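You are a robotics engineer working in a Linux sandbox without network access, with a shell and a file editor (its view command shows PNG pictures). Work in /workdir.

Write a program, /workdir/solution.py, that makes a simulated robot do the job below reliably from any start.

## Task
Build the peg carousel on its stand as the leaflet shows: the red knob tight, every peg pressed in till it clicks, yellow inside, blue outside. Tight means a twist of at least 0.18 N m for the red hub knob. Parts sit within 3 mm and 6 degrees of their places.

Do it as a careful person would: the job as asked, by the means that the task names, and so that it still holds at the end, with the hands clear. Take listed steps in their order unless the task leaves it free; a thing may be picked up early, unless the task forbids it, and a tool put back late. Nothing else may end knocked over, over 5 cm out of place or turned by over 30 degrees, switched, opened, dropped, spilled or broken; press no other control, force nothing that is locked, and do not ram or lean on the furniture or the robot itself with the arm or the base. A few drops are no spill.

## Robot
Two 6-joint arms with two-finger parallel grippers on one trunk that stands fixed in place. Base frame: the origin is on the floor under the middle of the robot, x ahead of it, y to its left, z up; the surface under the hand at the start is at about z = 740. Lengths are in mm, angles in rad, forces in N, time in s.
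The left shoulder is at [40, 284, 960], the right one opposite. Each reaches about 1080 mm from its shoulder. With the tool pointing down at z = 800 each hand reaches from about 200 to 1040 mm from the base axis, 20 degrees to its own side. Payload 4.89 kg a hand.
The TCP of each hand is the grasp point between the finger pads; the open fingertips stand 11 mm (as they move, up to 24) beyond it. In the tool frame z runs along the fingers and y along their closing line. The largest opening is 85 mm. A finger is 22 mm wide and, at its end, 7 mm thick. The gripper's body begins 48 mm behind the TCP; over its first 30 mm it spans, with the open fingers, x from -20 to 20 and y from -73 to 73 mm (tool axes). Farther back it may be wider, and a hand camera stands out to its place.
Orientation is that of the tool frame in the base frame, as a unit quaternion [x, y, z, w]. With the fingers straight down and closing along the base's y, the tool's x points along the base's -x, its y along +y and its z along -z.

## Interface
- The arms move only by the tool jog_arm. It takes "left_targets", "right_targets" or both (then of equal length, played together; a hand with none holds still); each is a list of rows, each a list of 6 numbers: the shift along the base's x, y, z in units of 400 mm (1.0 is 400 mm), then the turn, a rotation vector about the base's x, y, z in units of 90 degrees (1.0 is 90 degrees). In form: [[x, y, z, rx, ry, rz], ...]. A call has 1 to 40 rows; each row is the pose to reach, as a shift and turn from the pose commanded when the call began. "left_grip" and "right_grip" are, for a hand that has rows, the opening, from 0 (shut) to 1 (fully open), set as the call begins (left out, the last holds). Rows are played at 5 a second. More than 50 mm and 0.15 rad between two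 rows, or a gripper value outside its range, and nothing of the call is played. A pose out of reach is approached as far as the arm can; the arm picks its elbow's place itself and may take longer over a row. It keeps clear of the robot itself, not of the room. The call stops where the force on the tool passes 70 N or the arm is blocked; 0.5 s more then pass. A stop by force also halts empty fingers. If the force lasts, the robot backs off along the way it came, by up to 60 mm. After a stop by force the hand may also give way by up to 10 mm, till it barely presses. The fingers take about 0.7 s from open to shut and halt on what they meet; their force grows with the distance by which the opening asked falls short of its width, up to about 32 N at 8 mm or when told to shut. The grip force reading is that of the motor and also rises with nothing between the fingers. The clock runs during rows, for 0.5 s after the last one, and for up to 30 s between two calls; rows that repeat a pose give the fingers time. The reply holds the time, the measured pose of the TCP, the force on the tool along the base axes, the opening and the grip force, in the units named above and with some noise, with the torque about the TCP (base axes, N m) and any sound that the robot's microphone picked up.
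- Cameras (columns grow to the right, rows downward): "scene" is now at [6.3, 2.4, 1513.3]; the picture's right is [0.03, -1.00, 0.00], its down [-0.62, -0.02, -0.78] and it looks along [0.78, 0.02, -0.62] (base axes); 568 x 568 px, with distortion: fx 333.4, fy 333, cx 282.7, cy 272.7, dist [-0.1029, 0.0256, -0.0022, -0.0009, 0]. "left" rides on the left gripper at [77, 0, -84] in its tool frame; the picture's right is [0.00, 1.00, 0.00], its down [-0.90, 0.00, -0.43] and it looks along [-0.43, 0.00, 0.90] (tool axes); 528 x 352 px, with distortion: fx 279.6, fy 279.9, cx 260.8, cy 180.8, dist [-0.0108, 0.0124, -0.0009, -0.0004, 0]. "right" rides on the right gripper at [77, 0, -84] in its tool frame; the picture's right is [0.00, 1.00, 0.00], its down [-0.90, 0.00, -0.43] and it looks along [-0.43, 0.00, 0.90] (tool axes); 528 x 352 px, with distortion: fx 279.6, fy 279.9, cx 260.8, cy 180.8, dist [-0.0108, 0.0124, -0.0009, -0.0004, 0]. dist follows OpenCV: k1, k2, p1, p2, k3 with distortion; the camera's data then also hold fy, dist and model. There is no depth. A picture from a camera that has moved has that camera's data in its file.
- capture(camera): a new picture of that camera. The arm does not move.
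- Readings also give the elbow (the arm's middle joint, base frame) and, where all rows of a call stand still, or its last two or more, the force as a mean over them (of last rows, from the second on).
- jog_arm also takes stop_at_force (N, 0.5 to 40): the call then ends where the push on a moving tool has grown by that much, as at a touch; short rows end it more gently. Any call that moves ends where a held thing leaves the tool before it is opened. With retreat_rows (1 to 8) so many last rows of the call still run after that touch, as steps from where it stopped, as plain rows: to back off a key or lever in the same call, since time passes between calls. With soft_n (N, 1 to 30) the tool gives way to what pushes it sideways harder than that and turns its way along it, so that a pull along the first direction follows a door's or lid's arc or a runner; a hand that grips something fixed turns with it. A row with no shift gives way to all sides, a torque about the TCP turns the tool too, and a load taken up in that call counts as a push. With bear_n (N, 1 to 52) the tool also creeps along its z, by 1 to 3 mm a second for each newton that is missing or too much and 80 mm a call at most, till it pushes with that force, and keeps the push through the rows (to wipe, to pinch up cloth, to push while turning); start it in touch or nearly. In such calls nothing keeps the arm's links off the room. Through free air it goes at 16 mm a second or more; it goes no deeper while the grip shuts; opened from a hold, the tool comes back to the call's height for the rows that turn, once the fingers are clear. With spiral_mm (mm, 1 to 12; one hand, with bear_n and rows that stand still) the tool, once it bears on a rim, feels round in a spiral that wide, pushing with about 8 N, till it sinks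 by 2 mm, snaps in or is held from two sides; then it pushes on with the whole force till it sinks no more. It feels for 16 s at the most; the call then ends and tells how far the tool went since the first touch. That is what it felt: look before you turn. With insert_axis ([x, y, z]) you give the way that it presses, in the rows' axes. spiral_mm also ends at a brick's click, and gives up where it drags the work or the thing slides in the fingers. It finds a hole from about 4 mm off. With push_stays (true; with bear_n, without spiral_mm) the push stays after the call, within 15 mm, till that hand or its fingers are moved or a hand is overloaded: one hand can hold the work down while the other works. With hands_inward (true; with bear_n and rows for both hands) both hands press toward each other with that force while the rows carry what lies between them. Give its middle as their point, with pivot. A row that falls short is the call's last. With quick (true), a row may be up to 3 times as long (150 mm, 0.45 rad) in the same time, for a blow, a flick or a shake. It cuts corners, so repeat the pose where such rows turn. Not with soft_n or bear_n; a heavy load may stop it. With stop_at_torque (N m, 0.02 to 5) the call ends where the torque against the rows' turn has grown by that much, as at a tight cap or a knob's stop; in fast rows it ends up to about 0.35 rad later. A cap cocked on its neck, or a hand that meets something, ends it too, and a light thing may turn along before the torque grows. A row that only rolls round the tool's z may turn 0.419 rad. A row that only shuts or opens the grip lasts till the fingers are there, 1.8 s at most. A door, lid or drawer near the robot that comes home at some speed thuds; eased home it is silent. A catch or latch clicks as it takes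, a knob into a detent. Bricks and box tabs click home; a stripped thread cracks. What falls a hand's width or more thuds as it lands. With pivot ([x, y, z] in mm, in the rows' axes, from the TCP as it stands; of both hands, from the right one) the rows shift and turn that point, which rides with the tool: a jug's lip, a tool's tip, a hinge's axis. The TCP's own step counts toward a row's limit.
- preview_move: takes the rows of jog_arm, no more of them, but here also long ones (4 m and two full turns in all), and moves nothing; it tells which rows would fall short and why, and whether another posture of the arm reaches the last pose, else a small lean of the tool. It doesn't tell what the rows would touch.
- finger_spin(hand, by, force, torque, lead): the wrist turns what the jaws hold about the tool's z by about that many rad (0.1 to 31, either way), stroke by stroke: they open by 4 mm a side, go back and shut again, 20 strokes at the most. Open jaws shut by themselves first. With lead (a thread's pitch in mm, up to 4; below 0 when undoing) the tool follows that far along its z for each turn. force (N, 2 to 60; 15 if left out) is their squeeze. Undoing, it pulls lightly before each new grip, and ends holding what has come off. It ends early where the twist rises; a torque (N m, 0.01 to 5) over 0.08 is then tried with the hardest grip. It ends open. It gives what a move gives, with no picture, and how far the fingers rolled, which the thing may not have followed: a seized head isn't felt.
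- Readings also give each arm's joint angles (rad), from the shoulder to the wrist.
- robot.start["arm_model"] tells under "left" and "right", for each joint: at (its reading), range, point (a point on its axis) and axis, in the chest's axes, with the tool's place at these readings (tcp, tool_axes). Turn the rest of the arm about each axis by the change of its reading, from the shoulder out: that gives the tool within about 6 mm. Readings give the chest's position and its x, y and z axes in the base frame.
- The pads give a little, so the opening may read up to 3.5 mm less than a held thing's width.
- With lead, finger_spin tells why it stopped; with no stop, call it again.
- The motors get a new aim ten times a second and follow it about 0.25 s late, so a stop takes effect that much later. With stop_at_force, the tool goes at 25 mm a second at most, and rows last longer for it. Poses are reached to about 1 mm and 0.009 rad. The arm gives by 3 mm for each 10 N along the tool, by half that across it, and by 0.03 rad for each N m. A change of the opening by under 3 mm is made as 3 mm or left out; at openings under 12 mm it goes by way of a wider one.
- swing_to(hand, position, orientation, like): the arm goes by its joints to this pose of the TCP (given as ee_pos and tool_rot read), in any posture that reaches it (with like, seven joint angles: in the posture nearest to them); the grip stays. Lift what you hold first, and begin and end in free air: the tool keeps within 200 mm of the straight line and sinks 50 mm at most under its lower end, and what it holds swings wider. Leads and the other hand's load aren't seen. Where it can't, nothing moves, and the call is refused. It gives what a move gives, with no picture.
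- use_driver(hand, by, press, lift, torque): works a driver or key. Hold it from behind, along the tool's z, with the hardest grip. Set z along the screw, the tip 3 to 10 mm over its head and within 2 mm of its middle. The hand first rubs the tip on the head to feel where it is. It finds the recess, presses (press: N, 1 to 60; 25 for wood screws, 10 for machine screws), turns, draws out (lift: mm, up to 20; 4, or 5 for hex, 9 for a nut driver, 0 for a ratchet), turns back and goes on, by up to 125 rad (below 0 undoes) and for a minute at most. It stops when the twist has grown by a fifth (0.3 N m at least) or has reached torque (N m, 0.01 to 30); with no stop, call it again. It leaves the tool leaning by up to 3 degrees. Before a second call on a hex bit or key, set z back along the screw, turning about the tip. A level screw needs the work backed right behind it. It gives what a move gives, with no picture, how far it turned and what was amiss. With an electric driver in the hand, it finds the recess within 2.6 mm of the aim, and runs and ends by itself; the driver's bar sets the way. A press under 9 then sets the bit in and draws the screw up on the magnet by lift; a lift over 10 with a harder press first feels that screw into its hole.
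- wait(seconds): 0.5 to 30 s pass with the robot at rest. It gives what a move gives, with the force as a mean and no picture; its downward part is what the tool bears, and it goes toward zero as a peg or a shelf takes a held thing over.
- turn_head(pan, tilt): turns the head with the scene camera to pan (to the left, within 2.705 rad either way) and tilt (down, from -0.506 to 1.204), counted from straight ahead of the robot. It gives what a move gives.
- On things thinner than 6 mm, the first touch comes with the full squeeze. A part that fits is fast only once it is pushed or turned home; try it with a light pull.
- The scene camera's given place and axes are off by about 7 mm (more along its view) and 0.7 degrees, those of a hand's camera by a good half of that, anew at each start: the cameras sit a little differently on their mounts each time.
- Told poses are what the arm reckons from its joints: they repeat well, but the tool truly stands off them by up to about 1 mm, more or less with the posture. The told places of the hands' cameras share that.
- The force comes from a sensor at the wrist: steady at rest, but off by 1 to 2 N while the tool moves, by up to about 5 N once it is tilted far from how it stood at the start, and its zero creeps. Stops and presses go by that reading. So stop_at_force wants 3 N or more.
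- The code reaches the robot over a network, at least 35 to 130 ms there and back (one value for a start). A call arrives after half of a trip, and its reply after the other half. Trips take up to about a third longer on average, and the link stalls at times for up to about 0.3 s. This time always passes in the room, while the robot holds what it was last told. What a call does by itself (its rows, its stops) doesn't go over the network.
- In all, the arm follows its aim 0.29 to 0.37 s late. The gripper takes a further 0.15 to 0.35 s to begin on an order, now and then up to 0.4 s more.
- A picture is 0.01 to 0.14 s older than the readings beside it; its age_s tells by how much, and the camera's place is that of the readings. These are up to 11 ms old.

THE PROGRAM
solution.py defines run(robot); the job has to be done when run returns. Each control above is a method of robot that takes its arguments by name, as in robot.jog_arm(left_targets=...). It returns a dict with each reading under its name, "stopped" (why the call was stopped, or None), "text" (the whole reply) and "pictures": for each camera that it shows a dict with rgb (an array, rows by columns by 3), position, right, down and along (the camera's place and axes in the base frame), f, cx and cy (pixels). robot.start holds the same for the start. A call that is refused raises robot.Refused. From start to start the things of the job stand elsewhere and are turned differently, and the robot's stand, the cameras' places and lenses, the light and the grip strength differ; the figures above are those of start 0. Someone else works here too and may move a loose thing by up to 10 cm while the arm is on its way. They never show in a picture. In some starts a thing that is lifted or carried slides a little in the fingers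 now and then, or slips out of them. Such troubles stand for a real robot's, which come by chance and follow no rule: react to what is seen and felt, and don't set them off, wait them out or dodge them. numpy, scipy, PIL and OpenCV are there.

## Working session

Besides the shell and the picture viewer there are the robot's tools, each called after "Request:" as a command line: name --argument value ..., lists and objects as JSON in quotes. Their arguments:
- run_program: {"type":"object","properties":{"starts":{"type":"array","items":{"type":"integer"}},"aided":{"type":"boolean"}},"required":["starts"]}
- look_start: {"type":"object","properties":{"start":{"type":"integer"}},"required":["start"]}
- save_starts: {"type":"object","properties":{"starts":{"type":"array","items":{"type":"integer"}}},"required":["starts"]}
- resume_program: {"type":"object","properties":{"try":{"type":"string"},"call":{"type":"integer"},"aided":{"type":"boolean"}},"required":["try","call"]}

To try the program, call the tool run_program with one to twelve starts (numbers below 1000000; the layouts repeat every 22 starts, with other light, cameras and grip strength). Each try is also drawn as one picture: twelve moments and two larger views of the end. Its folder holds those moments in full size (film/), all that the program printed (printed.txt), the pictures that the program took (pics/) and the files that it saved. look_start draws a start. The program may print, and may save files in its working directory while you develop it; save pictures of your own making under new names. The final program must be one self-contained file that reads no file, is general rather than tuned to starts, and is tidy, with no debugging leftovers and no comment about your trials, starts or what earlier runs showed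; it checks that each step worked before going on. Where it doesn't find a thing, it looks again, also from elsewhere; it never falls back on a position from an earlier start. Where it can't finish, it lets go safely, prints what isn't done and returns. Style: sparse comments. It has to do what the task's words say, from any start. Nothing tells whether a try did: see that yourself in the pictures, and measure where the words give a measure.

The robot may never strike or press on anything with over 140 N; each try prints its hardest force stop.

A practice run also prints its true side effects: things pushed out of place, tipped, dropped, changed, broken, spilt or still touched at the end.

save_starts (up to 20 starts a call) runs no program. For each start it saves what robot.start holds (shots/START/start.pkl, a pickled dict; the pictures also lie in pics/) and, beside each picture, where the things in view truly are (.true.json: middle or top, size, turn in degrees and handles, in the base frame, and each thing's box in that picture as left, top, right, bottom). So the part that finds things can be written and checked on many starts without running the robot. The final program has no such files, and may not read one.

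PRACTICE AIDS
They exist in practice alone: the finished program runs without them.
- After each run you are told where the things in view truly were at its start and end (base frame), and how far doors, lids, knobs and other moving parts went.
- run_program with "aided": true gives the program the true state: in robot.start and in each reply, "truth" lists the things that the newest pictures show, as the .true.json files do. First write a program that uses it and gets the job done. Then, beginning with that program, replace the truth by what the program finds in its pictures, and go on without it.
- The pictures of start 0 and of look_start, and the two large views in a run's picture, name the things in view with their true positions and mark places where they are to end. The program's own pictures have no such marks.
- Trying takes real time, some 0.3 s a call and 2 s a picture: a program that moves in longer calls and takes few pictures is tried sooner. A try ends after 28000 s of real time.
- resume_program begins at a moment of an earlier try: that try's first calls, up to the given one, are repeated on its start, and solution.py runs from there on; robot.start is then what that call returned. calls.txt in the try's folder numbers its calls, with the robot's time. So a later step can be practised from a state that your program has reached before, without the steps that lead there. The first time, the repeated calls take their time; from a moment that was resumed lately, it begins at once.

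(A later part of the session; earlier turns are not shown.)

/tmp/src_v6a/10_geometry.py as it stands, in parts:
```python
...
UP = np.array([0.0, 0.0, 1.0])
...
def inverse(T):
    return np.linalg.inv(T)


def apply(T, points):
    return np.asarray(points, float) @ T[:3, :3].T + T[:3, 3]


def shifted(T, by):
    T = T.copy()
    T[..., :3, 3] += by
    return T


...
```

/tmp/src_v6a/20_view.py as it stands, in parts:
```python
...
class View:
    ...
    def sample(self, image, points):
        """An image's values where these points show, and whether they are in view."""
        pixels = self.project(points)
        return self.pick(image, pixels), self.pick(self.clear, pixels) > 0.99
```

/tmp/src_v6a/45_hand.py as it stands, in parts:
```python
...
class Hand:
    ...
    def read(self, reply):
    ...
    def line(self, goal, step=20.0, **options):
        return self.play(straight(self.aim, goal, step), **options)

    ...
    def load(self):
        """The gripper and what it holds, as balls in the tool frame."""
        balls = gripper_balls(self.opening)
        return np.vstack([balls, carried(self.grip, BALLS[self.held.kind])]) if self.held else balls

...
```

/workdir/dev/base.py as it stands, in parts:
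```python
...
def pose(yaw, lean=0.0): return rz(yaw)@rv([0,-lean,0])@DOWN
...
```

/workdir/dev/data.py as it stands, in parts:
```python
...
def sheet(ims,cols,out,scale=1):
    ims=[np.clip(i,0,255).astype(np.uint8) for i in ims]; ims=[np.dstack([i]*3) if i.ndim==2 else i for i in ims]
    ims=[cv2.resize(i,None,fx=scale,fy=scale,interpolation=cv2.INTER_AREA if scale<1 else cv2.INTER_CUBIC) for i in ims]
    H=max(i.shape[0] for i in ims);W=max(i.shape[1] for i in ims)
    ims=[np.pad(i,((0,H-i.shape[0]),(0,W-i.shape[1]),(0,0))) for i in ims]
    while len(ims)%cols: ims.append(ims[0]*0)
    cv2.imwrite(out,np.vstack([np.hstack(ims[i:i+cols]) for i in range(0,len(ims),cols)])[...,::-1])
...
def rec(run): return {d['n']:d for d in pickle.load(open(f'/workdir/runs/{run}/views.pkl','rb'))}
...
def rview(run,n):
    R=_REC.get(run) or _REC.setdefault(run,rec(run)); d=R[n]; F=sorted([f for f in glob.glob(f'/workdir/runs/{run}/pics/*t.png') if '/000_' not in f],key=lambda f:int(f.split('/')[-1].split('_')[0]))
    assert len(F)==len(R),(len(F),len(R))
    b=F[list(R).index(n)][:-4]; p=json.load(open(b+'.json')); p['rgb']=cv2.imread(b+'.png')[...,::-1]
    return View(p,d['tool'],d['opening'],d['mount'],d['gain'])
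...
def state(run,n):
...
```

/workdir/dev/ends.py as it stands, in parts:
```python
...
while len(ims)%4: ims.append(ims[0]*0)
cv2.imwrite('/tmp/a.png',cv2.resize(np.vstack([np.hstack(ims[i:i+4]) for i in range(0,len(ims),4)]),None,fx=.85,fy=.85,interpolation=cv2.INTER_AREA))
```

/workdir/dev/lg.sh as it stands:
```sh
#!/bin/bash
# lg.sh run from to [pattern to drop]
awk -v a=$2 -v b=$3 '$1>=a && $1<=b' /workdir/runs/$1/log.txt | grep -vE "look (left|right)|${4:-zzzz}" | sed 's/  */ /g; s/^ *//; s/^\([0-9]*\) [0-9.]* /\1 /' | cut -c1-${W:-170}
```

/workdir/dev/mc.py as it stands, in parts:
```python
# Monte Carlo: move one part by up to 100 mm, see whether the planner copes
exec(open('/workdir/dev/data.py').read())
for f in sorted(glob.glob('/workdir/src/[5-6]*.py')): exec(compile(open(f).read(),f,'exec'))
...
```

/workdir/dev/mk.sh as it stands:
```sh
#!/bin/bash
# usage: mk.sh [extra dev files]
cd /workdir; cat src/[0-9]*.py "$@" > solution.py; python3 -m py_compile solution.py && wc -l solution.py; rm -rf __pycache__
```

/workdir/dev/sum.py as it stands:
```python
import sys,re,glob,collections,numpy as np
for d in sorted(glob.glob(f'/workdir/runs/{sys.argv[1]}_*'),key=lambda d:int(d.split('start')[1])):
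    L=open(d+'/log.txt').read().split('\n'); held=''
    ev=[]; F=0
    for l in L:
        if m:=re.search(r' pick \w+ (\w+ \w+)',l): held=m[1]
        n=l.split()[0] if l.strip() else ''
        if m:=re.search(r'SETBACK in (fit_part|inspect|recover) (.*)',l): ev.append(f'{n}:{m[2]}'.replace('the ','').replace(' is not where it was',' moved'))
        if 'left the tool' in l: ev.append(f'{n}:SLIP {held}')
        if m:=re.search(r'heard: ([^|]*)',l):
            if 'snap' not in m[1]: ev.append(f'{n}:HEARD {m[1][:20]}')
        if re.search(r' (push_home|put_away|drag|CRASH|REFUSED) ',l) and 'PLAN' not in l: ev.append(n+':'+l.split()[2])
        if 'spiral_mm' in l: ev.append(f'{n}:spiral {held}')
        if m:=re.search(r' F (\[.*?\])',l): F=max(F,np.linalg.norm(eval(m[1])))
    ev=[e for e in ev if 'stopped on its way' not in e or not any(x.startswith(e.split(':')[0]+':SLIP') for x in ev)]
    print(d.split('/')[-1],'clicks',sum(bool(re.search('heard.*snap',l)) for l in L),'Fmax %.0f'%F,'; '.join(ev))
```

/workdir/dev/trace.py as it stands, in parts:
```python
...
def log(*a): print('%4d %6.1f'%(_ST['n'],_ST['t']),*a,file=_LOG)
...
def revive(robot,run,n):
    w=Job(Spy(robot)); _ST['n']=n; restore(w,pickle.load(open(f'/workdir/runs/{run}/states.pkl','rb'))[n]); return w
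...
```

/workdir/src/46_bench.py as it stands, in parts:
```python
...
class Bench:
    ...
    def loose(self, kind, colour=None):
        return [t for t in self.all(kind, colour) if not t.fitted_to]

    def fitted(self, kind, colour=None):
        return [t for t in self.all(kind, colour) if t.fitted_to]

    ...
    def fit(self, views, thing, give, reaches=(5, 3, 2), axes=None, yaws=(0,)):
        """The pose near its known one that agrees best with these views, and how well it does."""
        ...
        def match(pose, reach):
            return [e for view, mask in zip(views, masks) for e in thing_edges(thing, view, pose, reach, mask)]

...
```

Request:
run_program --starts '[108,93,79,70,66,76,75,74,82,68,87,80]'

```text
start 108: the program ran to its end; ended at 1107 s after 585 calls; force stops 0; side effects: none; picture: runs/032_start108/film.png
truly, at the start (base frame, mm): carousel arm middle [634.0, 462.0, 748.0], turned -70.0 degrees; carousel arm middle [582.0, 339.0, 748.0], turned -56.0 degrees; carousel arm middle [716.0, 479.0, 748.0], turned -82.0 degrees; carousel arm middle [765.0, 546.0, 748.0], turned -77.0 degrees; carousel arm middle [825.0, 470.0, 748.0], turned -75.0 degrees; carousel arm middle [913.0, 458.0, 748.0], turned -53.0 degrees; locking disc middle [1041.0, -16.0, 748.0], turned -70.0 degrees; red hub knob middle [1073.0, -98.0, 749.0], turned -52.0 degrees; yellow swivel peg middle [797.0, -19.0, 784.0], turned -84.0 degrees; yellow swivel peg middle [873.0, -167.0, 784.0], turned -84.0 degrees; yellow swivel peg middle [922.0, -58.0, 784.0], turned -84.0 degrees; yellow swivel peg middle [808.0, -122.0, 784.0], turned -84.0 degrees; yellow swivel peg middle [857.0, -12.0, 784.0], turned -84.0 degrees; yellow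 swivel peg middle [932.0, -161.0, 784.0], turned -84.0 degrees; blue swivel peg middle [862.0, -64.0, 784.0], turned -84.0 degrees; blue swivel peg middle [802.0, -70.0, 784.0], turned -84.0 degrees
truly, at the end (base frame, mm): carousel arm middle [835.0, 105.0, 837.0], turned -75.0 degrees; carousel arm middle [900.0, 169.0, 837.0], turned -16.0 degrees; carousel arm middle [722.0, 220.0, 837.0], turned 165.0 degrees; carousel arm middle [745.0, 130.0, 837.0], turned -135.0 degrees; carousel arm middle [788.0, 285.0, 837.0], turned 105.0 degrees; carousel arm middle [878.0, 259.0, 837.0], turned 44.0 degrees; locking disc middle [812.0, 195.0, 853.0], turned -36.0 degrees; red hub knob middle [811.0, 195.0, 870.0], turned -148.0 degrees; yellow swivel peg middle [720.0, 220.0, 873.0], turned -16.0 degrees; yellow swivel peg middle [835.0, 103.0, 873.0], turned -76.0 degrees; yellow swivel peg middle [879.0, 261.0, 873.0], turned 44.0 degrees; yellow swivel peg middle [902.0, 169.0, 873.0], turned -15.0 degrees; yellow swivel peg middle [744.0, 128.0, 873.0], turned -136.0 degrees; yellow swivel peg middle [788.0, 287.0, 873.0], turned -75.0 degrees; blue swivel peg middle [701.0, 86.0, 873.0], turned -135.0 degrees; blue swivel peg middle [662.0, 236.0, 873.0], turned -15.0 degrees
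The carousel is built.

start 93: the program ran to its end; ended at 1412 s after 711 calls; force stops 0; side effects: none; picture: runs/032_start93/film.png
truly, at the start (base frame, mm): carousel arm middle [594.0, 396.0, 748.0], turned -68.0 degrees; carousel arm middle [661.0, 415.0, 748.0], turned -58.0 degrees; carousel arm middle [719.0, 464.0, 748.0], turned -84.0 degrees; carousel arm middle [778.0, 469.0, 748.0], turned -79.0 degrees; carousel arm middle [924.0, 466.0, 748.0], turned -56.0 degrees; carousel arm middle [822.0, 533.0, 748.0], turned -60.0 degrees; locking disc middle [997.0, 14.0, 748.0], turned -75.0 degrees; red hub knob middle [1061.0, -83.0, 749.0], turned -69.0 degrees; yellow swivel peg middle [802.0, -71.0, 784.0], turned -102.0 degrees; yellow swivel peg middle [829.0, -236.0, 784.0], turned -102.0 degrees; yellow swivel peg middle [909.0, -146.0, 784.0], turned -102.0 degrees; yellow swivel peg middle [781.0, -172.0, 784.0], turned -102.0 degrees; yellow swivel peg middle [861.0, -83.0, 784.0], turned -102.0 degrees; yellow swivel peg middle [888.0, -248.0, 784.0], turned -102.0 degrees; blue swivel peg middle [850.0, -134.0, 784.0], turned -102.0 degrees; blue swivel peg middle [792.0, -122.0, 784.0], turned -102.0 degrees
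truly, at the end (base frame, mm): carousel arm middle [784.0, 270.0, 837.0], turned 103.0 degrees; carousel arm middle [872.0, 244.0, 837.0], turned 44.0 degrees; carousel arm middle [716.0, 207.0, 837.0], turned 163.0 degrees; carousel arm middle [737.0, 116.0, 837.0], turned -136.0 degrees; carousel arm middle [894.0, 154.0, 837.0], turned -16.0 degrees; carousel arm middle [826.0, 89.0, 837.0], turned -77.0 degrees; locking disc middle [805.0, 180.0, 853.0], turned -64.0 degrees; red hub knob middle [805.0, 180.0, 870.0], turned -146.0 degrees; yellow swivel peg middle [736.0, 115.0, 873.0], turned -137.0 degrees; yellow swivel peg middle [784.0, 272.0, 873.0], turned -75.0 degrees; yellow swivel peg middle [826.0, 87.0, 873.0], turned -77.0 degrees; yellow swivel peg middle [896.0, 153.0, 873.0], turned -17.0 degrees; yellow swivel peg middle [873.0, 246.0, 873.0], turned 43.0 degrees; yellow swivel peg middle [714.0, 208.0, 873.0], turned 163.0 degrees; blue swivel peg middle [840.0, 29.0, 873.0], turned -77.0 degrees; blue swivel peg middle [916.0, 288.0, 873.0], turned 43.0 degrees
The carousel is built.

start 79: the program ran to its end; ended at 1168 s after 598 calls; force stops 0; side effects: none; picture: runs/032_start79/film.png
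truly, at the start (base frame, mm): carousel arm middle [650.0, 433.0, 748.0], turned -97.0 degrees; carousel arm middle [707.0, 433.0, 748.0], turned -79.0 degrees; carousel arm middle [760.0, 359.0, 748.0], turned -82.0 degrees; carousel arm middle [800.0, 470.0, 748.0], turned -93.0 degrees; carousel arm middle [855.0, 446.0, 748.0], turned -79.0 degrees; carousel arm middle [902.0, 449.0, 748.0], turned -79.0 degrees; locking disc middle [963.0, -131.0, 748.0], turned -74.0 degrees; red hub knob middle [1077.0, -151.0, 749.0], turned -86.0 degrees; yellow swivel peg middle [722.0, -105.0, 784.0], turned -76.0 degrees; yellow swivel peg middle [819.0, -241.0, 784.0], turned -76.0 degrees; yellow swivel peg middle [851.0, -125.0, 784.0], turned -76.0 degrees; yellow swivel peg middle [748.0, -205.0, 784.0], turned -76.0 degrees; yellow swivel peg middle [780.0, -90.0, 784.0], turned -76.0 degrees; yellow swivel peg middle [877.0, -226.0, 784.0], turned -76.0 degrees; blue swivel peg middle [793.0, -140.0, 784.0], turned -76.0 degrees; blue swivel peg middle [735.0, -155.0, 784.0], turned -76.0 degrees
truly, at the end (base frame, mm): carousel arm middle [739.0, 152.0, 837.0], turned 159.0 degrees; carousel arm middle [911.0, 82.0, 837.0], turned -21.0 degrees; carousel arm middle [897.0, 175.0, 837.0], turned 39.0 degrees; carousel arm middle [751.0, 59.0, 837.0], turned -142.0 degrees; carousel arm middle [811.0, 209.0, 837.0], turned 99.0 degrees; carousel arm middle [839.0, 25.0, 837.0], turned -81.0 degrees; locking disc middle [825.0, 117.0, 853.0], turned -60.0 degrees; red hub knob middle [825.0, 117.0, 870.0], turned -63.0 degrees; yellow swivel peg middle [750.0, 58.0, 873.0], turned -143.0 degrees; yellow swivel peg middle [899.0, 176.0, 873.0], turned 39.0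 degrees; yellow swivel peg middle [839.0, 23.0, 873.0], turned 99.0 degrees; yellow swivel peg middle [913.0, 82.0, 873.0], turned -22.0 degrees; yellow swivel peg middle [737.0, 153.0, 873.0], turned -23.0 degrees; yellow swivel peg middle [810.0, 211.0, 873.0], turned -81.0 degrees; blue swivel peg middle [681.0, 174.0, 873.0], turned -21.0 degrees; blue swivel peg middle [801.0, 270.0, 873.0], turned -81.0 degrees
Setback: the white arm is not where it was.
The carousel is built.

start 70: the program ran to its end; ended at 1227 s after 616 calls; force stops 0; side effects: none; picture: runs/032_start70/film.png
truly, at the start (base frame, mm): carousel arm middle [666.0, 363.0, 748.0], turned -60.0 degrees; carousel arm middle [738.0, 396.0, 748.0], turned -90.0 degrees; carousel arm middle [790.0, 421.0, 748.0], turned -85.0 degrees; carousel arm middle [835.0, 415.0, 748.0], turned -79.0 degrees; carousel arm middle [878.0, 406.0, 748.0], turned -83.0 degrees; carousel arm middle [916.0, 397.0, 748.0], turned -83.0 degrees; locking disc middle [983.0, -151.0, 748.0], turned -87.0 degrees; red hub knob middle [1074.0, -173.0, 749.0], turned -104.0 degrees; yellow swivel peg middle [706.0, -215.0, 784.0], turned -65.0 degrees; yellow swivel peg middle [827.0, -330.0, 784.0], turned -65.0 degrees; yellow swivel peg middle [837.0, -210.0, 784.0], turned -65.0 degrees; yellow swivel peg middle [751.0, -309.0, 784.0], turned -65.0 degrees; yellow swivel peg middle [760.0, -189.0, 784.0], turned -65.0 degrees; yellow swivel peg middle [881.0, -304.0, 784.0], turned -65.0 degrees; blue swivel peg middle [783.0, -236.0, 784.0], turned -65.0 degrees; blue swivel peg middle [728.0, -262.0, 784.0], turned -65.0 degrees
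truly, at the end (base frame, mm): carousel arm middle [912.0, 148.0, 837.0], turned 38.0 degrees; carousel arm middle [752.0, 129.0, 837.0], turned 157.0 degrees; carousel arm middle [923.0, 56.0, 837.0], turned -22.0 degrees; carousel arm middle [849.0, 0.0, 837.0], turned -83.0 degrees; carousel arm middle [763.0, 36.0, 837.0], turned -143.0 degrees; carousel arm middle [827.0, 185.0, 837.0], turned 97.0 degrees; locking disc middle [838.0, 92.0, 853.0], turned -81.0 degrees; red hub knob middle [838.0, 92.0, 870.0], turned -111.0 degrees; yellow swivel peg middle [827.0, 187.0, 873.0], turned -83.0 degrees; yellow swivel peg middle [925.0, 55.0, 873.0], turned -22.0 degrees; yellow swivel peg middle [762.0, 35.0, 874.0], turned 32.0 degrees; yellow swivel peg middle [750.0, 130.0, 873.0], turned -24.0 degrees; yellow swivel peg middle [914.0, 150.0, 873.0], turned 37.0 degrees; yellow swivel peg middle [850.0, -2.0, 873.0], turned 97.0 degrees; blue swivel peg middle [820.0, 247.0, 873.0], turned -83.0 degrees; blue swivel peg middle [695.0, 154.0, 873.0], turned -23.0 degrees
Setback: the white arm has slipped out.
The carousel is built.

start 66: the program ran to its end; ended at 1231 s after 611 calls; force stops 0; side effects: none; picture: runs/032_start66/film.png
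truly, at the start (base frame, mm): carousel arm middle [642.0, 235.0, 748.0], turned -109.0 degrees; carousel arm middle [736.0, 263.0, 748.0], turned -76.0 degrees; carousel arm middle [813.0, 344.0, 748.0], turned -92.0 degrees; carousel arm middle [861.0, 313.0, 748.0], turned -86.0 degrees; carousel arm middle [898.0, 328.0, 748.0], turned -89.0 degrees; carousel arm middle [945.0, 283.0, 748.0], turned -84.0 degrees; locking disc middle [1083.0, -162.0, 748.0], turned -100.0 degrees; red hub knob middle [973.0, -271.0, 749.0], turned -81.0 degrees; yellow swivel peg middle [677.0, -250.0, 784.0], turned -78.0 degrees; yellow swivel peg middle [768.0, -391.0, 784.0], turned -78.0 degrees; yellow swivel peg middle [805.0, -276.0, 784.0], turned -78.0 degrees; yellow swivel peg middle [698.0, -352.0, 784.0], turned -78.0 degrees; yellow swivel peg middle [736.0, -238.0, 784.0], turned -78.0 degrees; yellow swivel peg middle [826.0, -378.0, 784.0], turned -78.0 degrees; blue swivel peg middle [746.0, -289.0, 784.0], turned -78.0 degrees; blue swivel peg middle [688.0, -301.0, 784.0], turned -78.0 degrees
truly, at the end (base frame, mm): carousel arm middle [909.0, -11.0, 837.0], turned -28.0 degrees; carousel arm middle [826.0, 126.0, 837.0], turned 91.0 degrees; carousel arm middle [746.0, 78.0, 837.0], turned 151.0 degrees; carousel arm middle [830.0, -60.0, 837.0], turned -88.0 degrees; carousel arm middle [908.0, 81.0, 837.0], turned 31.0 degrees; carousel arm middle [748.0, -15.0, 837.0], turned -148.0 degrees; locking disc middle [828.0, 33.0, 853.0], turned -94.0 degrees; red hub knob middle [828.0, 33.0, 870.0], turned -91.0 degrees; yellow swivel peg middle [826.0, 128.0, 873.0], turned -89.0 degrees; yellow swivel peg middle [830.0, -62.0, 873.0], turned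 91.0 degrees; yellow swivel peg middle [744.0, 79.0, 873.0], turned -29.0 degrees; yellow swivel peg middle [747.0, -16.0, 873.0], turned 31.0 degrees; yellow swivel peg middle [909.0, 82.0, 873.0], turned 31.0 degrees; yellow swivel peg middle [911.0, -12.0, 873.0], turned -29.0 degrees; blue swivel peg middle [824.0, 188.0, 873.0], turned -88.0 degrees; blue swivel peg middle [832.0, -122.0, 873.0], turned 92.0 degrees
The carousel is built.

start 76: the program ran to its end; ended at 1314 s after 697 calls; force stops 0; side effects: none; picture: runs/032_start76/film.png
truly, at the start (base frame, mm): carousel arm middle [715.0, 285.0, 748.0], turned -80.0 degrees; carousel arm middle [769.0, 300.0, 748.0], turned -86.0 degrees; carousel arm middle [804.0, 277.0, 748.0], turned -87.0 degrees; carousel arm middle [841.0, 386.0, 748.0], turned -80.0 degrees; carousel arm middle [900.0, 400.0, 748.0], turned -85.0 degrees; carousel arm middle [949.0, 321.0, 748.0], turned -88.0 degrees; locking disc middle [1078.0, -180.0, 748.0], turned -77.0 degrees; red hub knob middle [933.0, -258.0, 749.0], turned -75.0 degrees; yellow swivel peg middle [659.0, -154.0, 784.0], turned -77.0 degrees; yellow swivel peg middle [752.0, -293.0, 784.0], turned -77.0 degrees; yellow swivel peg middle [787.0, -178.0, 784.0], turned -77.0 degrees; yellow swivel peg middle [682.0, -255.0, 784.0], turned -77.0 degrees; yellow swivel peg middle [717.0, -141.0, 784.0], turned -77.0 degrees; yellow swivel peg middle [810.0, -279.0, 784.0], turned -77.0 degrees; blue swivel peg middle [729.0, -191.0, 784.0], turned -77.0 degrees; blue swivel peg middle [670.0, -205.0, 784.0], turned -77.0 degrees
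truly, at the end (base frame, mm): carousel arm middle [844.0, 155.0, 837.0], turned 93.0 degrees; carousel arm middle [854.0, -31.0, 837.0], turned -87.0 degrees; carousel arm middle [771.0, 11.0, 837.0], turned -147.0 degrees; carousel arm middle [766.0, 104.0, 837.0], turned 153.0 degrees; carousel arm middle [927.0, 112.0, 837.0], turned 32.0 degrees; carousel arm middle [931.0, 18.0, 837.0], turned -28.0 degrees; locking disc middle [849.0, 62.0, 853.0], turned -68.0 degrees; red hub knob middle [849.0, 61.0, 870.0], turned -63.0 degrees; yellow swivel peg middle [844.0, 157.0, 873.0], turned -87.0 degrees; yellow swivel peg middle [932.0, 17.0, 873.0], turned -28.0 degrees; yellow swivel peg middle [769.0, 10.0, 873.0], turned 32.0 degrees; yellow swivel peg middle [929.0, 113.0, 873.0], turned 33.0 degrees; yellow swivel peg middle [764.0, 105.0, 873.0], turned -28.0 degrees; yellow swivel peg middle [854.0, -33.0, 873.0], turned 93.0 degrees; blue swivel peg middle [841.0, 217.0, 873.0], turned -87.0 degrees; blue swivel peg middle [711.0, 132.0, 873.0], turned -27.0 degrees
Setback: the white arm has slipped out.
Setback: the white arm has slipped out.
Setback: the white arm did not come up.
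Setback: the white arm is not where it was.
Setback: the yellow peg has slipped out.
Setback: the blue peg has slipped out.
The carousel is built.

start 75: the program ran to its end; ended at 1245 s after 675 calls; force stops 0; side effects: none; picture: runs/032_start75/film.png
truly, at the start (base frame, mm): carousel arm middle [743.0, 102.0, 748.0], turned -123.0 degrees; carousel arm middle [826.0, 125.0, 748.0], turned -90.0 degrees; carousel arm middle [887.0, 110.0, 748.0], turned -104.0 degrees; carousel arm middle [924.0, 107.0, 748.0], turned -103.0 degrees; carousel arm middle [948.0, 37.0, 748.0], turned -104.0 degrees; carousel arm middle [1013.0, 59.0, 748.0], turned -112.0 degrees; locking disc middle [899.0, -418.0, 748.0], turned -120.0 degrees; red hub knob middle [839.0, -563.0, 749.0], turned -95.0 degrees; yellow swivel peg middle [605.0, -434.0, 784.0], turned -74.0 degrees; yellow swivel peg middle [705.0, -568.0, 784.0], turned -74.0 degrees; yellow swivel peg middle [735.0, -451.0, 784.0], turned -74.0 degrees; yellow swivel peg middle [634.0, -534.0, 784.0], turned -74.0 degrees; yellow swivel peg middle [663.0, -417.0, 784.0], turned -74.0 degrees; yellow swivel peg middle [763.0, -551.0, 784.0], turned -74.0 degrees; blue swivel peg middle [677.0, -467.0, 784.0], turned -74.0 degrees; blue swivel peg middle [620.0, -484.0, 784.0], turned -74.0 degrees
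truly, at the end (base frame, mm): carousel arm middle [916.0, -156.0, 837.0], turned 17.0 degrees; carousel arm middle [758.0, -122.0, 837.0], turned 139.0 degrees; carousel arm middle [739.0, -212.0, 837.0], turned -162.0 degrees; carousel arm middle [896.0, -246.0, 837.0], turned -42.0 degrees; carousel arm middle [807.0, -274.0, 837.0], turned -103.0 degrees; carousel arm middle [848.0, -93.0, 837.0], turned 77.0 degrees; locking disc middle [827.0, -184.0, 853.0], turned -112.0 degrees; red hub knob middle [827.0, -183.0, 870.0], turned -84.0 degrees; yellow swivel peg middle [806.0, -276.0, 873.0], turned 78.0 degrees; yellow swivel peg middle [757.0, -121.0, 873.0], turned -43.0 degrees; yellow swivel peg middle [848.0, -91.0, 873.0], turned 78.0 degrees; yellow swivel peg middle [737.0, -212.0, 873.0], turned 17.0 degrees; yellow swivel peg middle [918.0, -155.0, 873.0], turned 16.0 degrees; yellow swivel peg middle [898.0, -248.0, 873.0], turned -43.0 degrees; blue swivel peg middle [942.0, -288.0, 873.0], turned -43.0 degrees; blue swivel peg middle [975.0, -137.0, 873.0], turned 18.0 degrees
The carousel is built.

start 74: the program ran to its end; ended at 1032 s after 572 calls; force stops 0; side effects: none; picture: runs/032_start74/film.png
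truly, at the start (base frame, mm): carousel arm middle [461.0, 513.0, 748.0], turned -56.0 degrees; carousel arm middle [484.0, 641.0, 748.0], turned -27.0 degrees; carousel arm middle [542.0, 695.0, 748.0], turned -57.0 degrees; carousel arm middle [569.0, 730.0, 748.0], turned -57.0 degrees; carousel arm middle [715.0, 732.0, 748.0], turned -55.0 degrees; carousel arm middle [671.0, 698.0, 748.0], turned -44.0 degrees; red hub knob middle [965.0, 266.0, 749.0], turned -37.0 degrees; yellow swivel peg middle [770.0, 180.0, 784.0], turned -52.0 degrees; yellow swivel peg middle [914.0, 95.0, 784.0], turned -52.0 degrees; yellow swivel peg middle [896.0, 213.0, 784.0], turned -52.0 degrees; yellow swivel peg middle [834.0, 98.0, 784.0], turned -52.0 degrees; yellow swivel peg middle [817.0, 217.0, 784.0], turned -52.0 degrees; yellow swivel peg middle [961.0, 132.0, 784.0], turned -52.0 degrees; blue swivel peg middle [849.0, 176.0, 784.0], turned -52.0 degrees; blue swivel peg middle [802.0, 139.0, 784.0], turned -52.0 degrees; blue swivel peg middle [929.0, 173.0, 784.0], turned -52.0 degrees
truly, at the end (base frame, mm): carousel arm middle [659.0, 536.0, 837.0], turned 124.0 degrees; carousel arm middle [803.0, 463.0, 837.0], turned 4.0 degrees; carousel arm middle [618.0, 453.0, 837.0], turned -176.0 degrees; carousel arm middle [669.0, 375.0, 837.0], turned -116.0 degrees; carousel arm middle [761.0, 380.0, 837.0], turned -56.0 degrees; carousel arm middle [752.0, 541.0, 837.0], turned 63.0 degrees; locking disc middle [711.0, 458.0, 853.0], turned -11.0 degrees; red hub knob middle [710.0, 458.0, 870.0], turned -31.0 degrees; yellow swivel peg middle [753.0, 543.0, 873.0], turned 63.0 degrees; yellow swivel peg middle [762.0, 379.0, 873.0], turned -57.0 degrees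; yellow swivel peg middle [616.0, 452.0, 873.0], turned 4.0 degrees; yellow swivel peg middle [668.0, 373.0, 873.0], turned 63.0 degrees; yellow swivel peg middle [805.0, 464.0, 873.0], turned 3.0 degrees; yellow swivel peg middle [658.0, 538.0, 873.0], turned -57.0 degrees; blue swivel peg middle [796.0, 329.0, 873.0], turned -56.0 degrees; blue swivel peg middle [780.0, 597.0, 873.0], turned 64.0 degrees
Setback: the white arm has slipped out.
Setback: the white arm has slipped out.
The carousel is built.

start 82: the program ran to its end; ended at 1002 s after 528 calls; force stops 0; side effects: none; picture: runs/032_start82/film.png
truly, at the start (base frame, mm): carousel arm middle [711.0, -73.0, 748.0], turned -112.0 degrees; carousel arm middle [756.0, -182.0, 748.0], turned -97.0 degrees; carousel arm middle [862.0, -148.0, 748.0], turned -119.0 degrees; carousel arm middle [903.0, -166.0, 748.0], turned -124.0 degrees; carousel arm middle [944.0, -181.0, 748.0], turned -124.0 degrees; carousel arm middle [937.0, -289.0, 748.0], turned -113.0 degrees; locking disc middle [704.0, -711.0, 748.0], turned -119.0 degrees; red hub knob middle [598.0, -755.0, 749.0], turned -110.0 degrees; yellow swivel peg middle [517.0, -504.0, 784.0], turned -135.0 degrees; yellow swivel peg middle [450.0, -657.0, 784.0], turned -135.0 degrees; yellow swivel peg middle [566.0, -626.0, 784.0], turned -135.0 degrees; yellow swivel peg middle [444.0, -578.0, 784.0], turned -135.0 degrees; yellow swivel peg middle [560.0, -546.0, 784.0], turned -135.0 degrees; yellow swivel peg middle [493.0, -699.0, 784.0], turned -135.0 degrees; blue swivel peg middle [523.0, -583.0, 784.0], turned -135.0 degrees; blue swivel peg middle [480.0, -541.0, 784.0], turned -135.0 degrees
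truly, at the end (base frame, mm): carousel arm middle [756.0, -341.0, 837.0], turned 60.0 degrees; carousel arm middle [802.0, -422.0, 837.0], turned 0.0 degrees; carousel arm middle [754.0, -502.0, 837.0], turned -61.0 degrees; carousel arm middle [663.0, -340.0, 837.0], turned 120.0 degrees; carousel arm middle [616.0, -420.0, 837.0], turned -180.0 degrees; carousel arm middle [662.0, -501.0, 837.0], turned -120.0 degrees; locking disc middle [708.0, -421.0, 853.0], turned -90.0 degrees; red hub knob middle [709.0, -421.0, 870.0], turned -107.0 degrees; yellow swivel peg middle [614.0, -420.0, 873.0], turned -180.0 degrees; yellow swivel peg middle [662.0, -338.0, 873.0], turned -61.0 degrees; yellow swivel peg middle [755.0, -504.0, 873.0], turned 120.0 degrees; yellow swivel peg middle [757.0, -339.0, 873.0], turned -121.0 degrees; yellow swivel peg middle [804.0, -422.0, 873.0], turned 179.0 degrees; yellow swivel peg middle [661.0, -503.0, 873.0], turned 59.0 degrees; blue swivel peg middle [554.0, -420.0, 873.0], turned -179.0 degrees; blue swivel peg middle [785.0, -556.0, 873.0], turned 120.0 degrees
The carousel is built.

start 68: the program ran to its end; ended at 1138 s after 590 calls; force stops 1, the hardest at 698 N; side effects: none; picture: runs/032_start68/film.png
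truly, at the start (base frame, mm): carousel arm middle [592.0, 419.0, 748.0], turned -79.0 degrees; carousel arm middle [673.0, 410.0, 748.0], turned -62.0 degrees; carousel arm middle [733.0, 463.0, 748.0], turned -82.0 degrees; carousel arm middle [769.0, 477.0, 748.0], turned -81.0 degrees; carousel arm middle [837.0, 399.0, 748.0], turned -73.0 degrees; carousel arm middle [871.0, 461.0, 748.0], turned -80.0 degrees; locking disc middle [1024.0, -48.0, 748.0], turned -54.0 degrees; red hub knob middle [1051.0, -196.0, 749.0], turned -109.0 degrees; yellow swivel peg middle [724.0, -84.0, 784.0], turned -88.0 degrees; yellow swivel peg middle [789.0, -238.0, 784.0], turned -88.0 degrees; yellow swivel peg middle [846.0, -132.0, 784.0], turned -88.0 degrees; yellow swivel peg middle [727.0, -188.0, 784.0], turned -88.0 degrees; yellow swivel peg middle [784.0, -82.0, 784.0], turned -88.0 degrees; yellow swivel peg middle [849.0, -236.0, 784.0], turned -88.0 degrees; blue swivel peg middle [786.0, -134.0, 784.0], turned -88.0 degrees; blue swivel peg middle [726.0, -136.0, 784.0], turned -88.0 degrees
truly, at the end (base frame, mm): carousel arm middle [824.0, 47.0, 837.0], turned -79.0 degrees; carousel arm middle [894.0, 107.0, 837.0], turned -20.0 degrees; carousel arm middle [736.0, 79.0, 837.0], turned -140.0 degrees; carousel arm middle [791.0, 230.0, 837.0], turned 100.0 degrees; carousel arm middle [878.0, 199.0, 837.0], turned 42.0 degrees; carousel arm middle [719.0, 170.0, 837.0], turned 161.0 degrees; locking disc middle [807.0, 139.0, 853.0], turned -47.0 degrees; red hub knob middle [807.0, 138.0, 870.0], turned -105.0 degrees; yellow swivel peg middle [734.0, 78.0, 873.0], turned -140.0 degrees; yellow swivel peg middle [896.0, 106.0, 873.0], turned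 -20.0 degrees; yellow swivel peg middle [824.0, 45.0, 873.0], turned -80.0 degrees; yellow swivel peg middle [879.0, 200.0, 873.0], turned 41.0 degrees; yellow swivel peg middle [717.0, 170.0, 873.0], turned -21.0 degrees; yellow swivel peg middle [790.0, 232.0, 873.0], turned -79.0 degrees; blue swivel peg middle [835.0, -14.0, 873.0], turned -79.0 degrees; blue swivel peg middle [661.0, 190.0, 873.0], turned -19.0 degrees
Setback: the white arm is not where it was.
The carousel is built.

start 87: the program ran to its end; ended at 1029 s after 561 calls; force stops 0; side effects: none; picture: runs/032_start87/film.png
truly, at the start (base frame, mm): carousel arm middle [669.0, 262.0, 748.0], turned -72.0 degrees; carousel arm middle [784.0, 312.0, 748.0], turned -92.0 degrees; carousel arm middle [837.0, 206.0, 748.0], turned -81.0 degrees; carousel arm middle [888.0, 292.0, 748.0], turned -93.0 degrees; carousel arm middle [931.0, 229.0, 748.0], turned -95.0 degrees; carousel arm middle [1063.0, 263.0, 748.0], turned -118.0 degrees; locking disc middle [963.0, -235.0, 748.0], turned -97.0 degrees; red hub knob middle [984.0, -420.0, 749.0], turned -60.0 degrees; yellow swivel peg middle [749.0, -271.0, 784.0], turned -124.0 degrees; yellow swivel peg middle [712.0, -434.0, 784.0], turned -124.0 degrees; yellow swivel peg middle [819.0, -381.0, 784.0], turned -124.0 degrees; yellow swivel peg middle [691.0, -357.0, 784.0], turned -124.0 degrees; yellow swivel peg middle [799.0, -305.0, 784.0], turned -124.0 degrees; yellow swivel peg middle [761.0, -468.0, 784.0], turned -124.0 degrees; blue swivel peg middle [770.0, -348.0, 784.0], turned -124.0 degrees; blue swivel peg middle [720.0, -314.0, 784.0], turned -124.0 degrees
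truly, at the end (base frame, mm): carousel arm middle [847.0, 61.0, 837.0], turned 89.0 degrees; carousel arm middle [765.0, 16.0, 837.0], turned 149.0 degrees; carousel arm middle [763.0, -77.0, 837.0], turned -151.0 degrees; carousel arm middle [926.0, 12.0, 837.0], turned 29.0 degrees; carousel arm middle [924.0, -81.0, 837.0], turned -31.0 degrees; carousel arm middle [843.0, -125.0, 837.0], turned -91.0 degrees; locking disc middle [845.0, -33.0, 853.0], turned -68.0 degrees; red hub knob middle [844.0, -32.0, 870.0], turned -53.0 degrees; yellow swivel peg middle [761.0, -78.0, 873.0], turned -151.0 degrees; yellow swivel peg middle [847.0, 63.0, 873.0], turned -91.0 degrees; yellow swivel peg middle [928.0, 13.0, 873.0], turned -152.0 degrees; yellow swivel peg middle [843.0, -127.0, 873.0], turned -91.0 degrees; yellow swivel peg middle [763.0, 17.0, 873.0], turned 149.0 degrees; yellow swivel peg middle [925.0, -82.0, 873.0], turned 148.0 degrees; blue swivel peg middle [708.0, -107.0, 873.0], turned -152.0 degrees; blue swivel peg middle [842.0, -187.0, 873.0], turned -91.0 degrees
The carousel is built.

start 80: the program ran to its end; ended at 1058 s after 553 calls; force stops 0; side effects: none; picture: runs/032_start80/film.png
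truly, at the start (base frame, mm): carousel arm middle [680.0, 95.0, 748.0], turned -103.0 degrees; carousel arm middle [815.0, 125.0, 748.0], turned -94.0 degrees; carousel arm middle [862.0, 124.0, 748.0], turned -100.0 degrees; carousel arm middle [930.0, 186.0, 748.0], turned -99.0 degrees; carousel arm middle [961.0, 124.0, 748.0], turned -98.0 degrees; carousel arm middle [1042.0, 147.0, 748.0], turned -100.0 degrees; locking disc middle [905.0, -426.0, 748.0], turned -68.0 degrees; red hub knob middle [788.0, -526.0, 749.0], turned -86.0 degrees; yellow swivel peg middle [643.0, -286.0, 784.0], turned -114.0 degrees; yellow swivel peg middle [634.0, -452.0, 784.0], turned -114.0 degrees; yellow swivel peg middle [731.0, -382.0, 784.0], turned -114.0 degrees; yellow swivel peg middle [600.0, -380.0, 784.0], turned -114.0 degrees; yellow swivel peg middle [698.0, -310.0, 784.0], turned -114.0 degrees; yellow swivel peg middle [688.0, -477.0, 784.0], turned -114.0 degrees; blue swivel peg middle [677.0, -358.0, 784.0], turned -114.0 degrees; blue swivel peg middle [622.0, -333.0, 784.0], turned -114.0 degrees
truly, at the end (base frame, mm): carousel arm middle [902.0, -216.0, 837.0], turned -41.0 degrees; carousel arm middle [763.0, -91.0, 837.0], turned 138.0 degrees; carousel arm middle [745.0, -183.0, 837.0], turned -161.0 degrees; carousel arm middle [852.0, -63.0, 837.0], turned 78.0 degrees; carousel arm middle [921.0, -125.0, 837.0], turned 19.0 degrees; carousel arm middle [814.0, -245.0, 837.0], turned -101.0 degrees; locking disc middle [833.0, -154.0, 853.0], turned -58.0 degrees; red hub knob middle [833.0, -154.0, 870.0], turned -88.0 degrees; yellow swivel peg middle [762.0, -90.0, 873.0], turned 139.0 degrees; yellow swivel peg middle [923.0, -124.0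, 873.0], turned -162.0 degrees; yellow swivel peg middle [852.0, -61.0, 873.0], turned -102.0 degrees; yellow swivel peg middle [814.0, -247.0, 873.0], turned -102.0 degrees; yellow swivel peg middle [743.0, -184.0, 873.0], turned -161.0 degrees; yellow swivel peg middle [904.0, -217.0, 873.0], turned 138.0 degrees; blue swivel peg middle [717.0, -50.0, 874.0], turned 139.0 degrees; blue swivel peg middle [980.0, -104.0, 873.0], turned -161.0 degrees
The carousel is built.
```

```bash
cd /workdir; python3 dev/sum.py 032 | cut -c1-420; grep -nE "stopped|blocked|passed|70 N" runs/032_start68/log.txt | grep -v FORCE | cut -c1-400
```

```text
032_start66 clicks 12 Fmax 26 519:spiral blue peg; 550:spiral blue peg
032_start68 clicks 12 Fmax 27 136:white arm moved
032_start70 clicks 12 Fmax 25 143:SLIP white arm; 143:white arm has slipped out; 538:spiral blue peg
032_start74 clicks 12 Fmax 24 95:SLIP white arm; 95:white arm has slipped out; 175:SLIP white arm; 175:white arm has slipped out
032_start75 clicks 12 Fmax 27 139:drag; 172:drag
032_start76 clicks 12 Fmax 25 78:spiral white arm; 98:SLIP white arm; 98:white arm has slipped out; 110:SLIP white arm; 110:HEARD thud ; 110:white arm has slipped out; 168:SLIP white arm; 168:white arm did not come up; 200:white arm moved; 209:drag; 446:SLIP yellow peg; 446:yellow peg has slipped out; 566:SLIP blue peg; 566:blue peg has slipped out
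032_start79 clicks 12 Fmax 26 118:white arm moved
032_start80 clicks 12 Fmax 26 139:drag; 169:drag; 176:drag
032_start82 clicks 12 Fmax 24 
032_start87 clicks 12 Fmax 25 154:drag
032_start93 clicks 12 Fmax 26 388:spiral yellow peg
032_start108 clicks 12 Fmax 25 179:drag
123:  85  144.0     jog_ l 1  p [875.4, 193.6, 882.3] F [0.2, -0.8, -1.1] o 0.0 stops so far: 1, the hardest at 698 N | stopped in row 1 (left hand): the force on the tool passed its limit at 698 N (the readings are from after the stop); the commanded pose is now the measured one
372: 240  579.3     fing l 0 {'by': 12.5, 'torque': 0.3, 'lead': 1.25} p [808.1, 138.3, 888.9] F [-0.6, -0.1, -0.1] o 47.5 stops so far: 1, the hardest at 698 N | fingers rolled: 0.314 | strokes: 2 | stopped: the twist at the wrist rose to the torque asked for
```

```bash
cd /workdir; W=200 dev/lg.sh 032_start68 70 92; grep -h "TOUCH" runs/032_*/log.txt | awk '{printf "%s/%s%s", $5,$7,(NR%2?" ":" | ")} NR%12==0{print ""}'
```

```text
70 jog_ l 2 {'stop_at_force': 20} p [829.5, 424.3, 788.7] F [0.0, -0.6, -0.5] o 12.1 
71 jog_ l 22 p [858.4, 181.5, 890.3] F [-0.7, -0.3, -0.2] o 12.1 
72 jog_ l 5 p [858.2, 182.3, 877.6] F [-0.3, -0.3, 0.5] o 12.1 
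73 check_grip 
73 fit arm share 0.89 moved [-0.14 0.05 -0. ] rpy[-0. 0. -0.]
73 fit_pose share 0.99 moved [ 0.08 -0.07 0. ] rpy[0. 0. 0.] 
73 slip_on [825.73 154.23 828.8 ] rpy[ 0. 0. 40.4]
74 jog_ l 1 p [858.0, 182.4, 872.3] F [-0.4, -0.1, -0.1] o 12.1 
75 jog_ l 2 {'stop_at_force': 5} p [857.6, 182.3, 855.7] F [-0.5, -1.4, 1.9] o 12.1 stopped in row 2 (left hand): FORCE
75 lower HEIGHT 0.3
75 leave 
76 jog_ l 1 {'left_grip': 0.24} p [858.4, 182.4, 855.5] F [0.0, -0.7, -0.1] o 20.0 
77 jog_ l 3 p [858.7, 182.1, 885.8] F [-0.6, -0.3, 0.5] o 20.0 
78 fit arm share 0.87 moved [ 0.81 -0.06 0. ] rpy[0. 0. 0.3]
79 jog_ l 1 {'left_grip': 0.0} p [858.7, 182.1, 885.7] F [-0.6, 0.0, 0.5] o 0.0 
80 jog_ l 11 p [854.0, 177.3, 885.0] F [-0.2, 0.0, -0.2] o 0.0 
81 jog_ l 2 {'stop_at_force': 4} p [853.6, 176.9, 865.4] F [-0.7, 0.2, 1.1] o 0.0 stopped in row 2 (left hand): FORCE
81 touch TOUCH -3.4 lean 0 
82 jog_ l 1 p [853.5, 177.1, 881.1] F [-0.8, 0.0, 0.5] o 0.0 
83 jog_ l 5 p [879.9, 200.6, 884.2] F [-1.1, -0.3, 0.1] o 0.0 
84 jog_ l 2 {'stop_at_force': 4} p [879.8, 200.6, 868.3] F [-0.4, -1.3, 0.4] o 0.0 stopped in row 2 (left hand): FORCE
84 touch TOUCH -0.5 lean 0 
85 jog_ l 1 p [875.4, 193.6, 882.3] F [0.2, -0.8, -1.1] o 0.0 stops so far: 1, the hardest at 698 N | stopped in row 1 (left hand): the force on the tool passed its limit at 698 N (the readings are fr
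85 fit_part ('arm', 'white') =====
85 pick left white arm rest 0 [579.59 487.04 740. ] rpy[ 0. 0. -79.2] lean 0
86 jog_ l 22 p [586.3, 444.7, 798.5] F [-0.5, -0.4, 0.9] o 0.0 stops so far: 1, the hardest at 698 N
87 jog_ l 1 {'left_grip': 0.24} p [586.3, 444.6, 798.6] F [-0.1, -0.2, 0.9] o 20.0 stops so far: 1, the hardest at 698 N
88 fit arm share 0.96 moved [-0.12 -0.09 0. ] rpy[ 0. 0. -0.1]
89 jog_ l 1 p [586.9, 444.7, 797.7] F [-0.2, -0.4, 0.4] o 20.0 stops so far: 1, the hardest at 698 N
90 jog_ l 2 {'stop_at_force': 6} p [587.2, 444.8, 768.1] F [0.1, 0.4, 0.3] o 20.0 stops so far: 1, the hardest at 698 N
91 jog_ l 1 {'left_grip': 0.0} p [587.1, 444.8, 768.0] F [0.1, 0.1, 0.3] o 12.1 stops so far: 1, the hardest at 698 N
92 fit arm share 0.94 moved [-0.32 0.24 0. ] rpy[0. 0. 0.1]
-3.3/0 -0.3/0 | -3.5/0 -0.4/0 | -3.3/0 -0.3/0 | -3.3/0 -0.3/0 | -3.2/0 0.1/0 | -3.4/0 -0.2/0 | 
-2.8/0 0.9/0 | -2.8/0 0.1/0 | -2.7/0 0.1/0 | -3.0/0 -0.1/5 | -2.7/0 0.1/0 | -2.8/5 -0.1/15 | 
-3.4/0 -0.9/0 | -3.4/0 -0.5/0 | -3.5/0 -0.6/0 | -3.6/0 -0.6/0 | -3.4/0 -0.3/0 | -3.5/0 -0.4/0 | 
-2.5/0 0.3/0 | -3.0/0 -0.0/0 | -2.9/0 0.2/0 | -2.8/0 -0.0/0 | -2.8/0 -0.1/0 | -2.6/0 0.1/10 | 
-3.1/0 0.1/1 | -3.0/0 -0.1/0 | -3.1/0 -0.1/0 | -3.0/0 0.1/0 | -3.0/0 0.0/0 | -3.0/0 0.0/0 | 
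-3.7/0 -0.3/0 | -3.1/5 -0.0/0 | -3.1/10 -0.3/10 | -2.9/35 -0.4/45 | -3.4/0 -0.4/0 | -3.3/0 -0.4/0 | 
-3.1/0 -0.1/0 | -3.3/0 0.0/0 | -3.0/0 -0.0/5 | -2.9/0 0.0/0 | -3.1/0 -0.0/5 | -2.9/10 -0.3/15 | 
-2.6/0 0.3/0 | -2.7/0 0.1/0 | -3.0/0 0.4/0 | -2.8/0 0.1/5 | -2.8/0 0.2/0 | -2.8/0 0.1/0 | 
-3.1/0 -0.3/0 | -3.4/0 -0.5/0 | -3.3/10 -0.6/5 | -3.3/10 -0.5/10 | -3.4/25 -0.5/30 | -3.5/20 -0.6/25 | 
-3.1/0 0.1/0 | -3.2/0 -0.2/0 | -3.1/0 -0.3/0 | -3.0/0 0.1/0 | -3.0/0 -0.1/0 | -3.0/0 -0.1/0 | 
-2.8/0 0.5/0 | -2.7/0 0.2/0 | -2.8/0 0.3/0 | -3.1/15 0.2/25 | -3.0/10 -0.1/15 | -2.6/0 0.6/0 | 
-3.0/0 -0.1/0 | -3.3/0 -0.1/0 | -3.0/0 0.2/0 | -3.3/0 -0.1/0 | -2.9/0 0.1/0 | -3.0/0 0.1/0 | 
```

```bash
cd /workdir; cat > dev/stress.py <<'E'
def run(robot):
    w=revive(robot,'032_start68',85); h=w.hands[0]
    for x in w.hands: x.aim=x.pose
    arm=min(w.bench.fitted('arm'),key=lambda a:np.linalg.norm(a.middle-h.pose[:3,3])); rng=np.random.default_rng(0); T0=h.pose.copy(); d=arm.pose[:3,0]
    for name,dx,n in (('socket',0,150),('beam',-35,150)):
        bad=[]
        for i in range(n):
            T=shifted(T0,dx*d+np.r_[rng.normal(0,.7,2)*(i>0),0])
            h.line(T); h.line(shifted(T,-24*UP),stop_at_force=4); s=h.stopped
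            if 'limit' in s: bad.append((i,'down',s[55:75]))
            h.line(shifted(h.pose,16*UP))
            if h.stopped: bad.append((i,'up',h.stopped[55:80]))
        print(name,bad)
E
dev/mk.sh dev/trace.py dev/stress.py
```

```text
1986 solution.py
```

Request:
resume_program --try "032_start68" --call 83

```text
start 68: the program ran to its end; ended at 1225 s after 900 calls; force stops 0; side effects: none; picture: runs/033_start68/film.png
truly, at the start (base frame, mm): carousel arm middle [592.0, 419.0, 748.0], turned -79.0 degrees; carousel arm middle [673.0, 410.0, 748.0], turned -62.0 degrees; carousel arm middle [733.0, 463.0, 748.0], turned -82.0 degrees; carousel arm middle [769.0, 477.0, 748.0], turned -81.0 degrees; carousel arm middle [837.0, 399.0, 748.0], turned -73.0 degrees; carousel arm middle [871.0, 461.0, 748.0], turned -80.0 degrees; locking disc middle [1024.0, -48.0, 748.0], turned -54.0 degrees; red hub knob middle [1051.0, -196.0, 749.0], turned -109.0 degrees; yellow swivel peg middle [724.0, -84.0, 784.0], turned -88.0 degrees; yellow swivel peg middle [789.0, -238.0, 784.0], turned -88.0 degrees; yellow swivel peg middle [846.0, -132.0, 784.0], turned -88.0 degrees; yellow swivel peg middle [727.0, -188.0, 784.0], turned -88.0 degrees; yellow swivel peg middle [784.0, -82.0, 784.0], turned -88.0 degrees; yellow swivel peg middle [849.0, -236.0, 784.0], turned -88.0 degrees; blue swivel peg middle [786.0, -134.0, 784.0], turned -88.0 degrees; blue swivel peg middle [726.0, -136.0, 784.0], turned -88.0 degrees
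truly, at the end (base frame, mm): carousel arm middle [592.0, 419.0, 748.0], turned -79.0 degrees; carousel arm middle [895.0, 107.0, 837.0], turned -20.0 degrees; carousel arm middle [733.0, 463.0, 748.0], turned -82.0 degrees; carousel arm middle [769.0, 477.0, 748.0], turned -81.0 degrees; carousel arm middle [879.0, 199.0, 837.0], turned 40.0 degrees; carousel arm middle [871.0, 461.0, 748.0], turned -80.0 degrees; locking disc middle [1024.0, -48.0, 748.0], turned -54.0 degrees; red hub knob middle [1051.0, -196.0, 749.0], turned -109.0 degrees; yellow swivel peg middle [724.0, -84.0, 784.0], turned -88.0 degrees; yellow swivel peg middle [789.0, -238.0, 784.0], turned -88.0 degrees; yellow swivel peg middle [846.0, -132.0, 784.0], turned -88.0 degrees; yellow swivel peg middle [727.0, -188.0, 784.0], turned -88.0 degrees; yellow swivel peg middle [784.0, -82.0, 784.0], turned -88.0 degrees; yellow swivel peg middle [849.0, -236.0, 784.0], turned -88.0 degrees; blue swivel peg middle [786.0, -134.0, 784.0], turned -88.0 degrees; blue swivel peg middle [726.0, -136.0, 784.0], turned -88.0 degrees
socket []
beam []
```

```bash
cd /workdir; cat > dev/face.py <<'E'
exec(open('/workdir/dev/data.py').read())
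import re,os
out=[]
for d in sorted(glob.glob('/workdir/runs/02[134]_*')+glob.glob('/workdir/runs/03[012]_*')):
    run=d.split('/')[-1]; R=rec(run); last=None
    for l in open(d+'/log.txt'):
        if ' leave ' in l: last=True
        if last and (m:=re.match(r'\s*(\d+) .* fit (\w+) share',l)):
            last=None; n=int(m[1])
            if m[2]!='arm': continue
            try: v=rview(run,n)
            except AssertionError: continue
            B,P,h=state(run,n); a=min([a for a in B.loose('arm')],key=lambda a:np.linalg.norm(a.middle-h.pose[:3,3]))
            pose,share=B.fit([v],a,(2,2,0,0,0,0.03),yaws=(0,-3,3))
            g=apply(pose,np.stack(np.meshgrid(np.arange(-12,155,.5),np.arange(-10,10.1,.5),[16]),-1)[:,:,0])
            im=np.dstack([v.sample(np.ascontiguousarray(v.rgb[...,c]),g)[0] for c in range(3)]); seen=v.sample(v.rgb[...,0],g)[1]
            out.append((run,n,apply(inverse(pose),v.eye),im,seen))
pickle.dump(out,open('/tmp/face.pkl','wb')); print(len(out))
E
time python3 dev/face.py; cat src/20_view.py | sed -n 1,92p | grep -n -A14 "def sample"; cat > /tmp/u.py <<'E'
exec(open('/workdir/dev/data.py').read())
D=pickle.load(open('/tmp/face.pkl','rb')); ims=[]
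for r,n,e,im,s in [d for d in D if d[0].endswith('t71') and d[1]==130]+D[::7]:
    im=np.ascontiguousarray(np.pad(im,((0,2),(0,110),(0,0)))); cv2.putText(im,'%s %d x%.0f'%(r[9:],n,e[0]),(336,25),0,0.4,(255,255,0),1); ims.append(im)
sheet(ims,3,'/tmp/a.png',1.4)
E
python3 /tmp/u.py
```

```text
312
89:    def sample(self, image, points):
90-        """An image's values where these points show, and whether they are in view."""
91-        pixels = self.project(points)
92-        return self.pick(image, pixels), self.pick(self.clear, pixels) > 0.99
real	0m20.732s
user	0m19.322s
sys	0m0.428s
```

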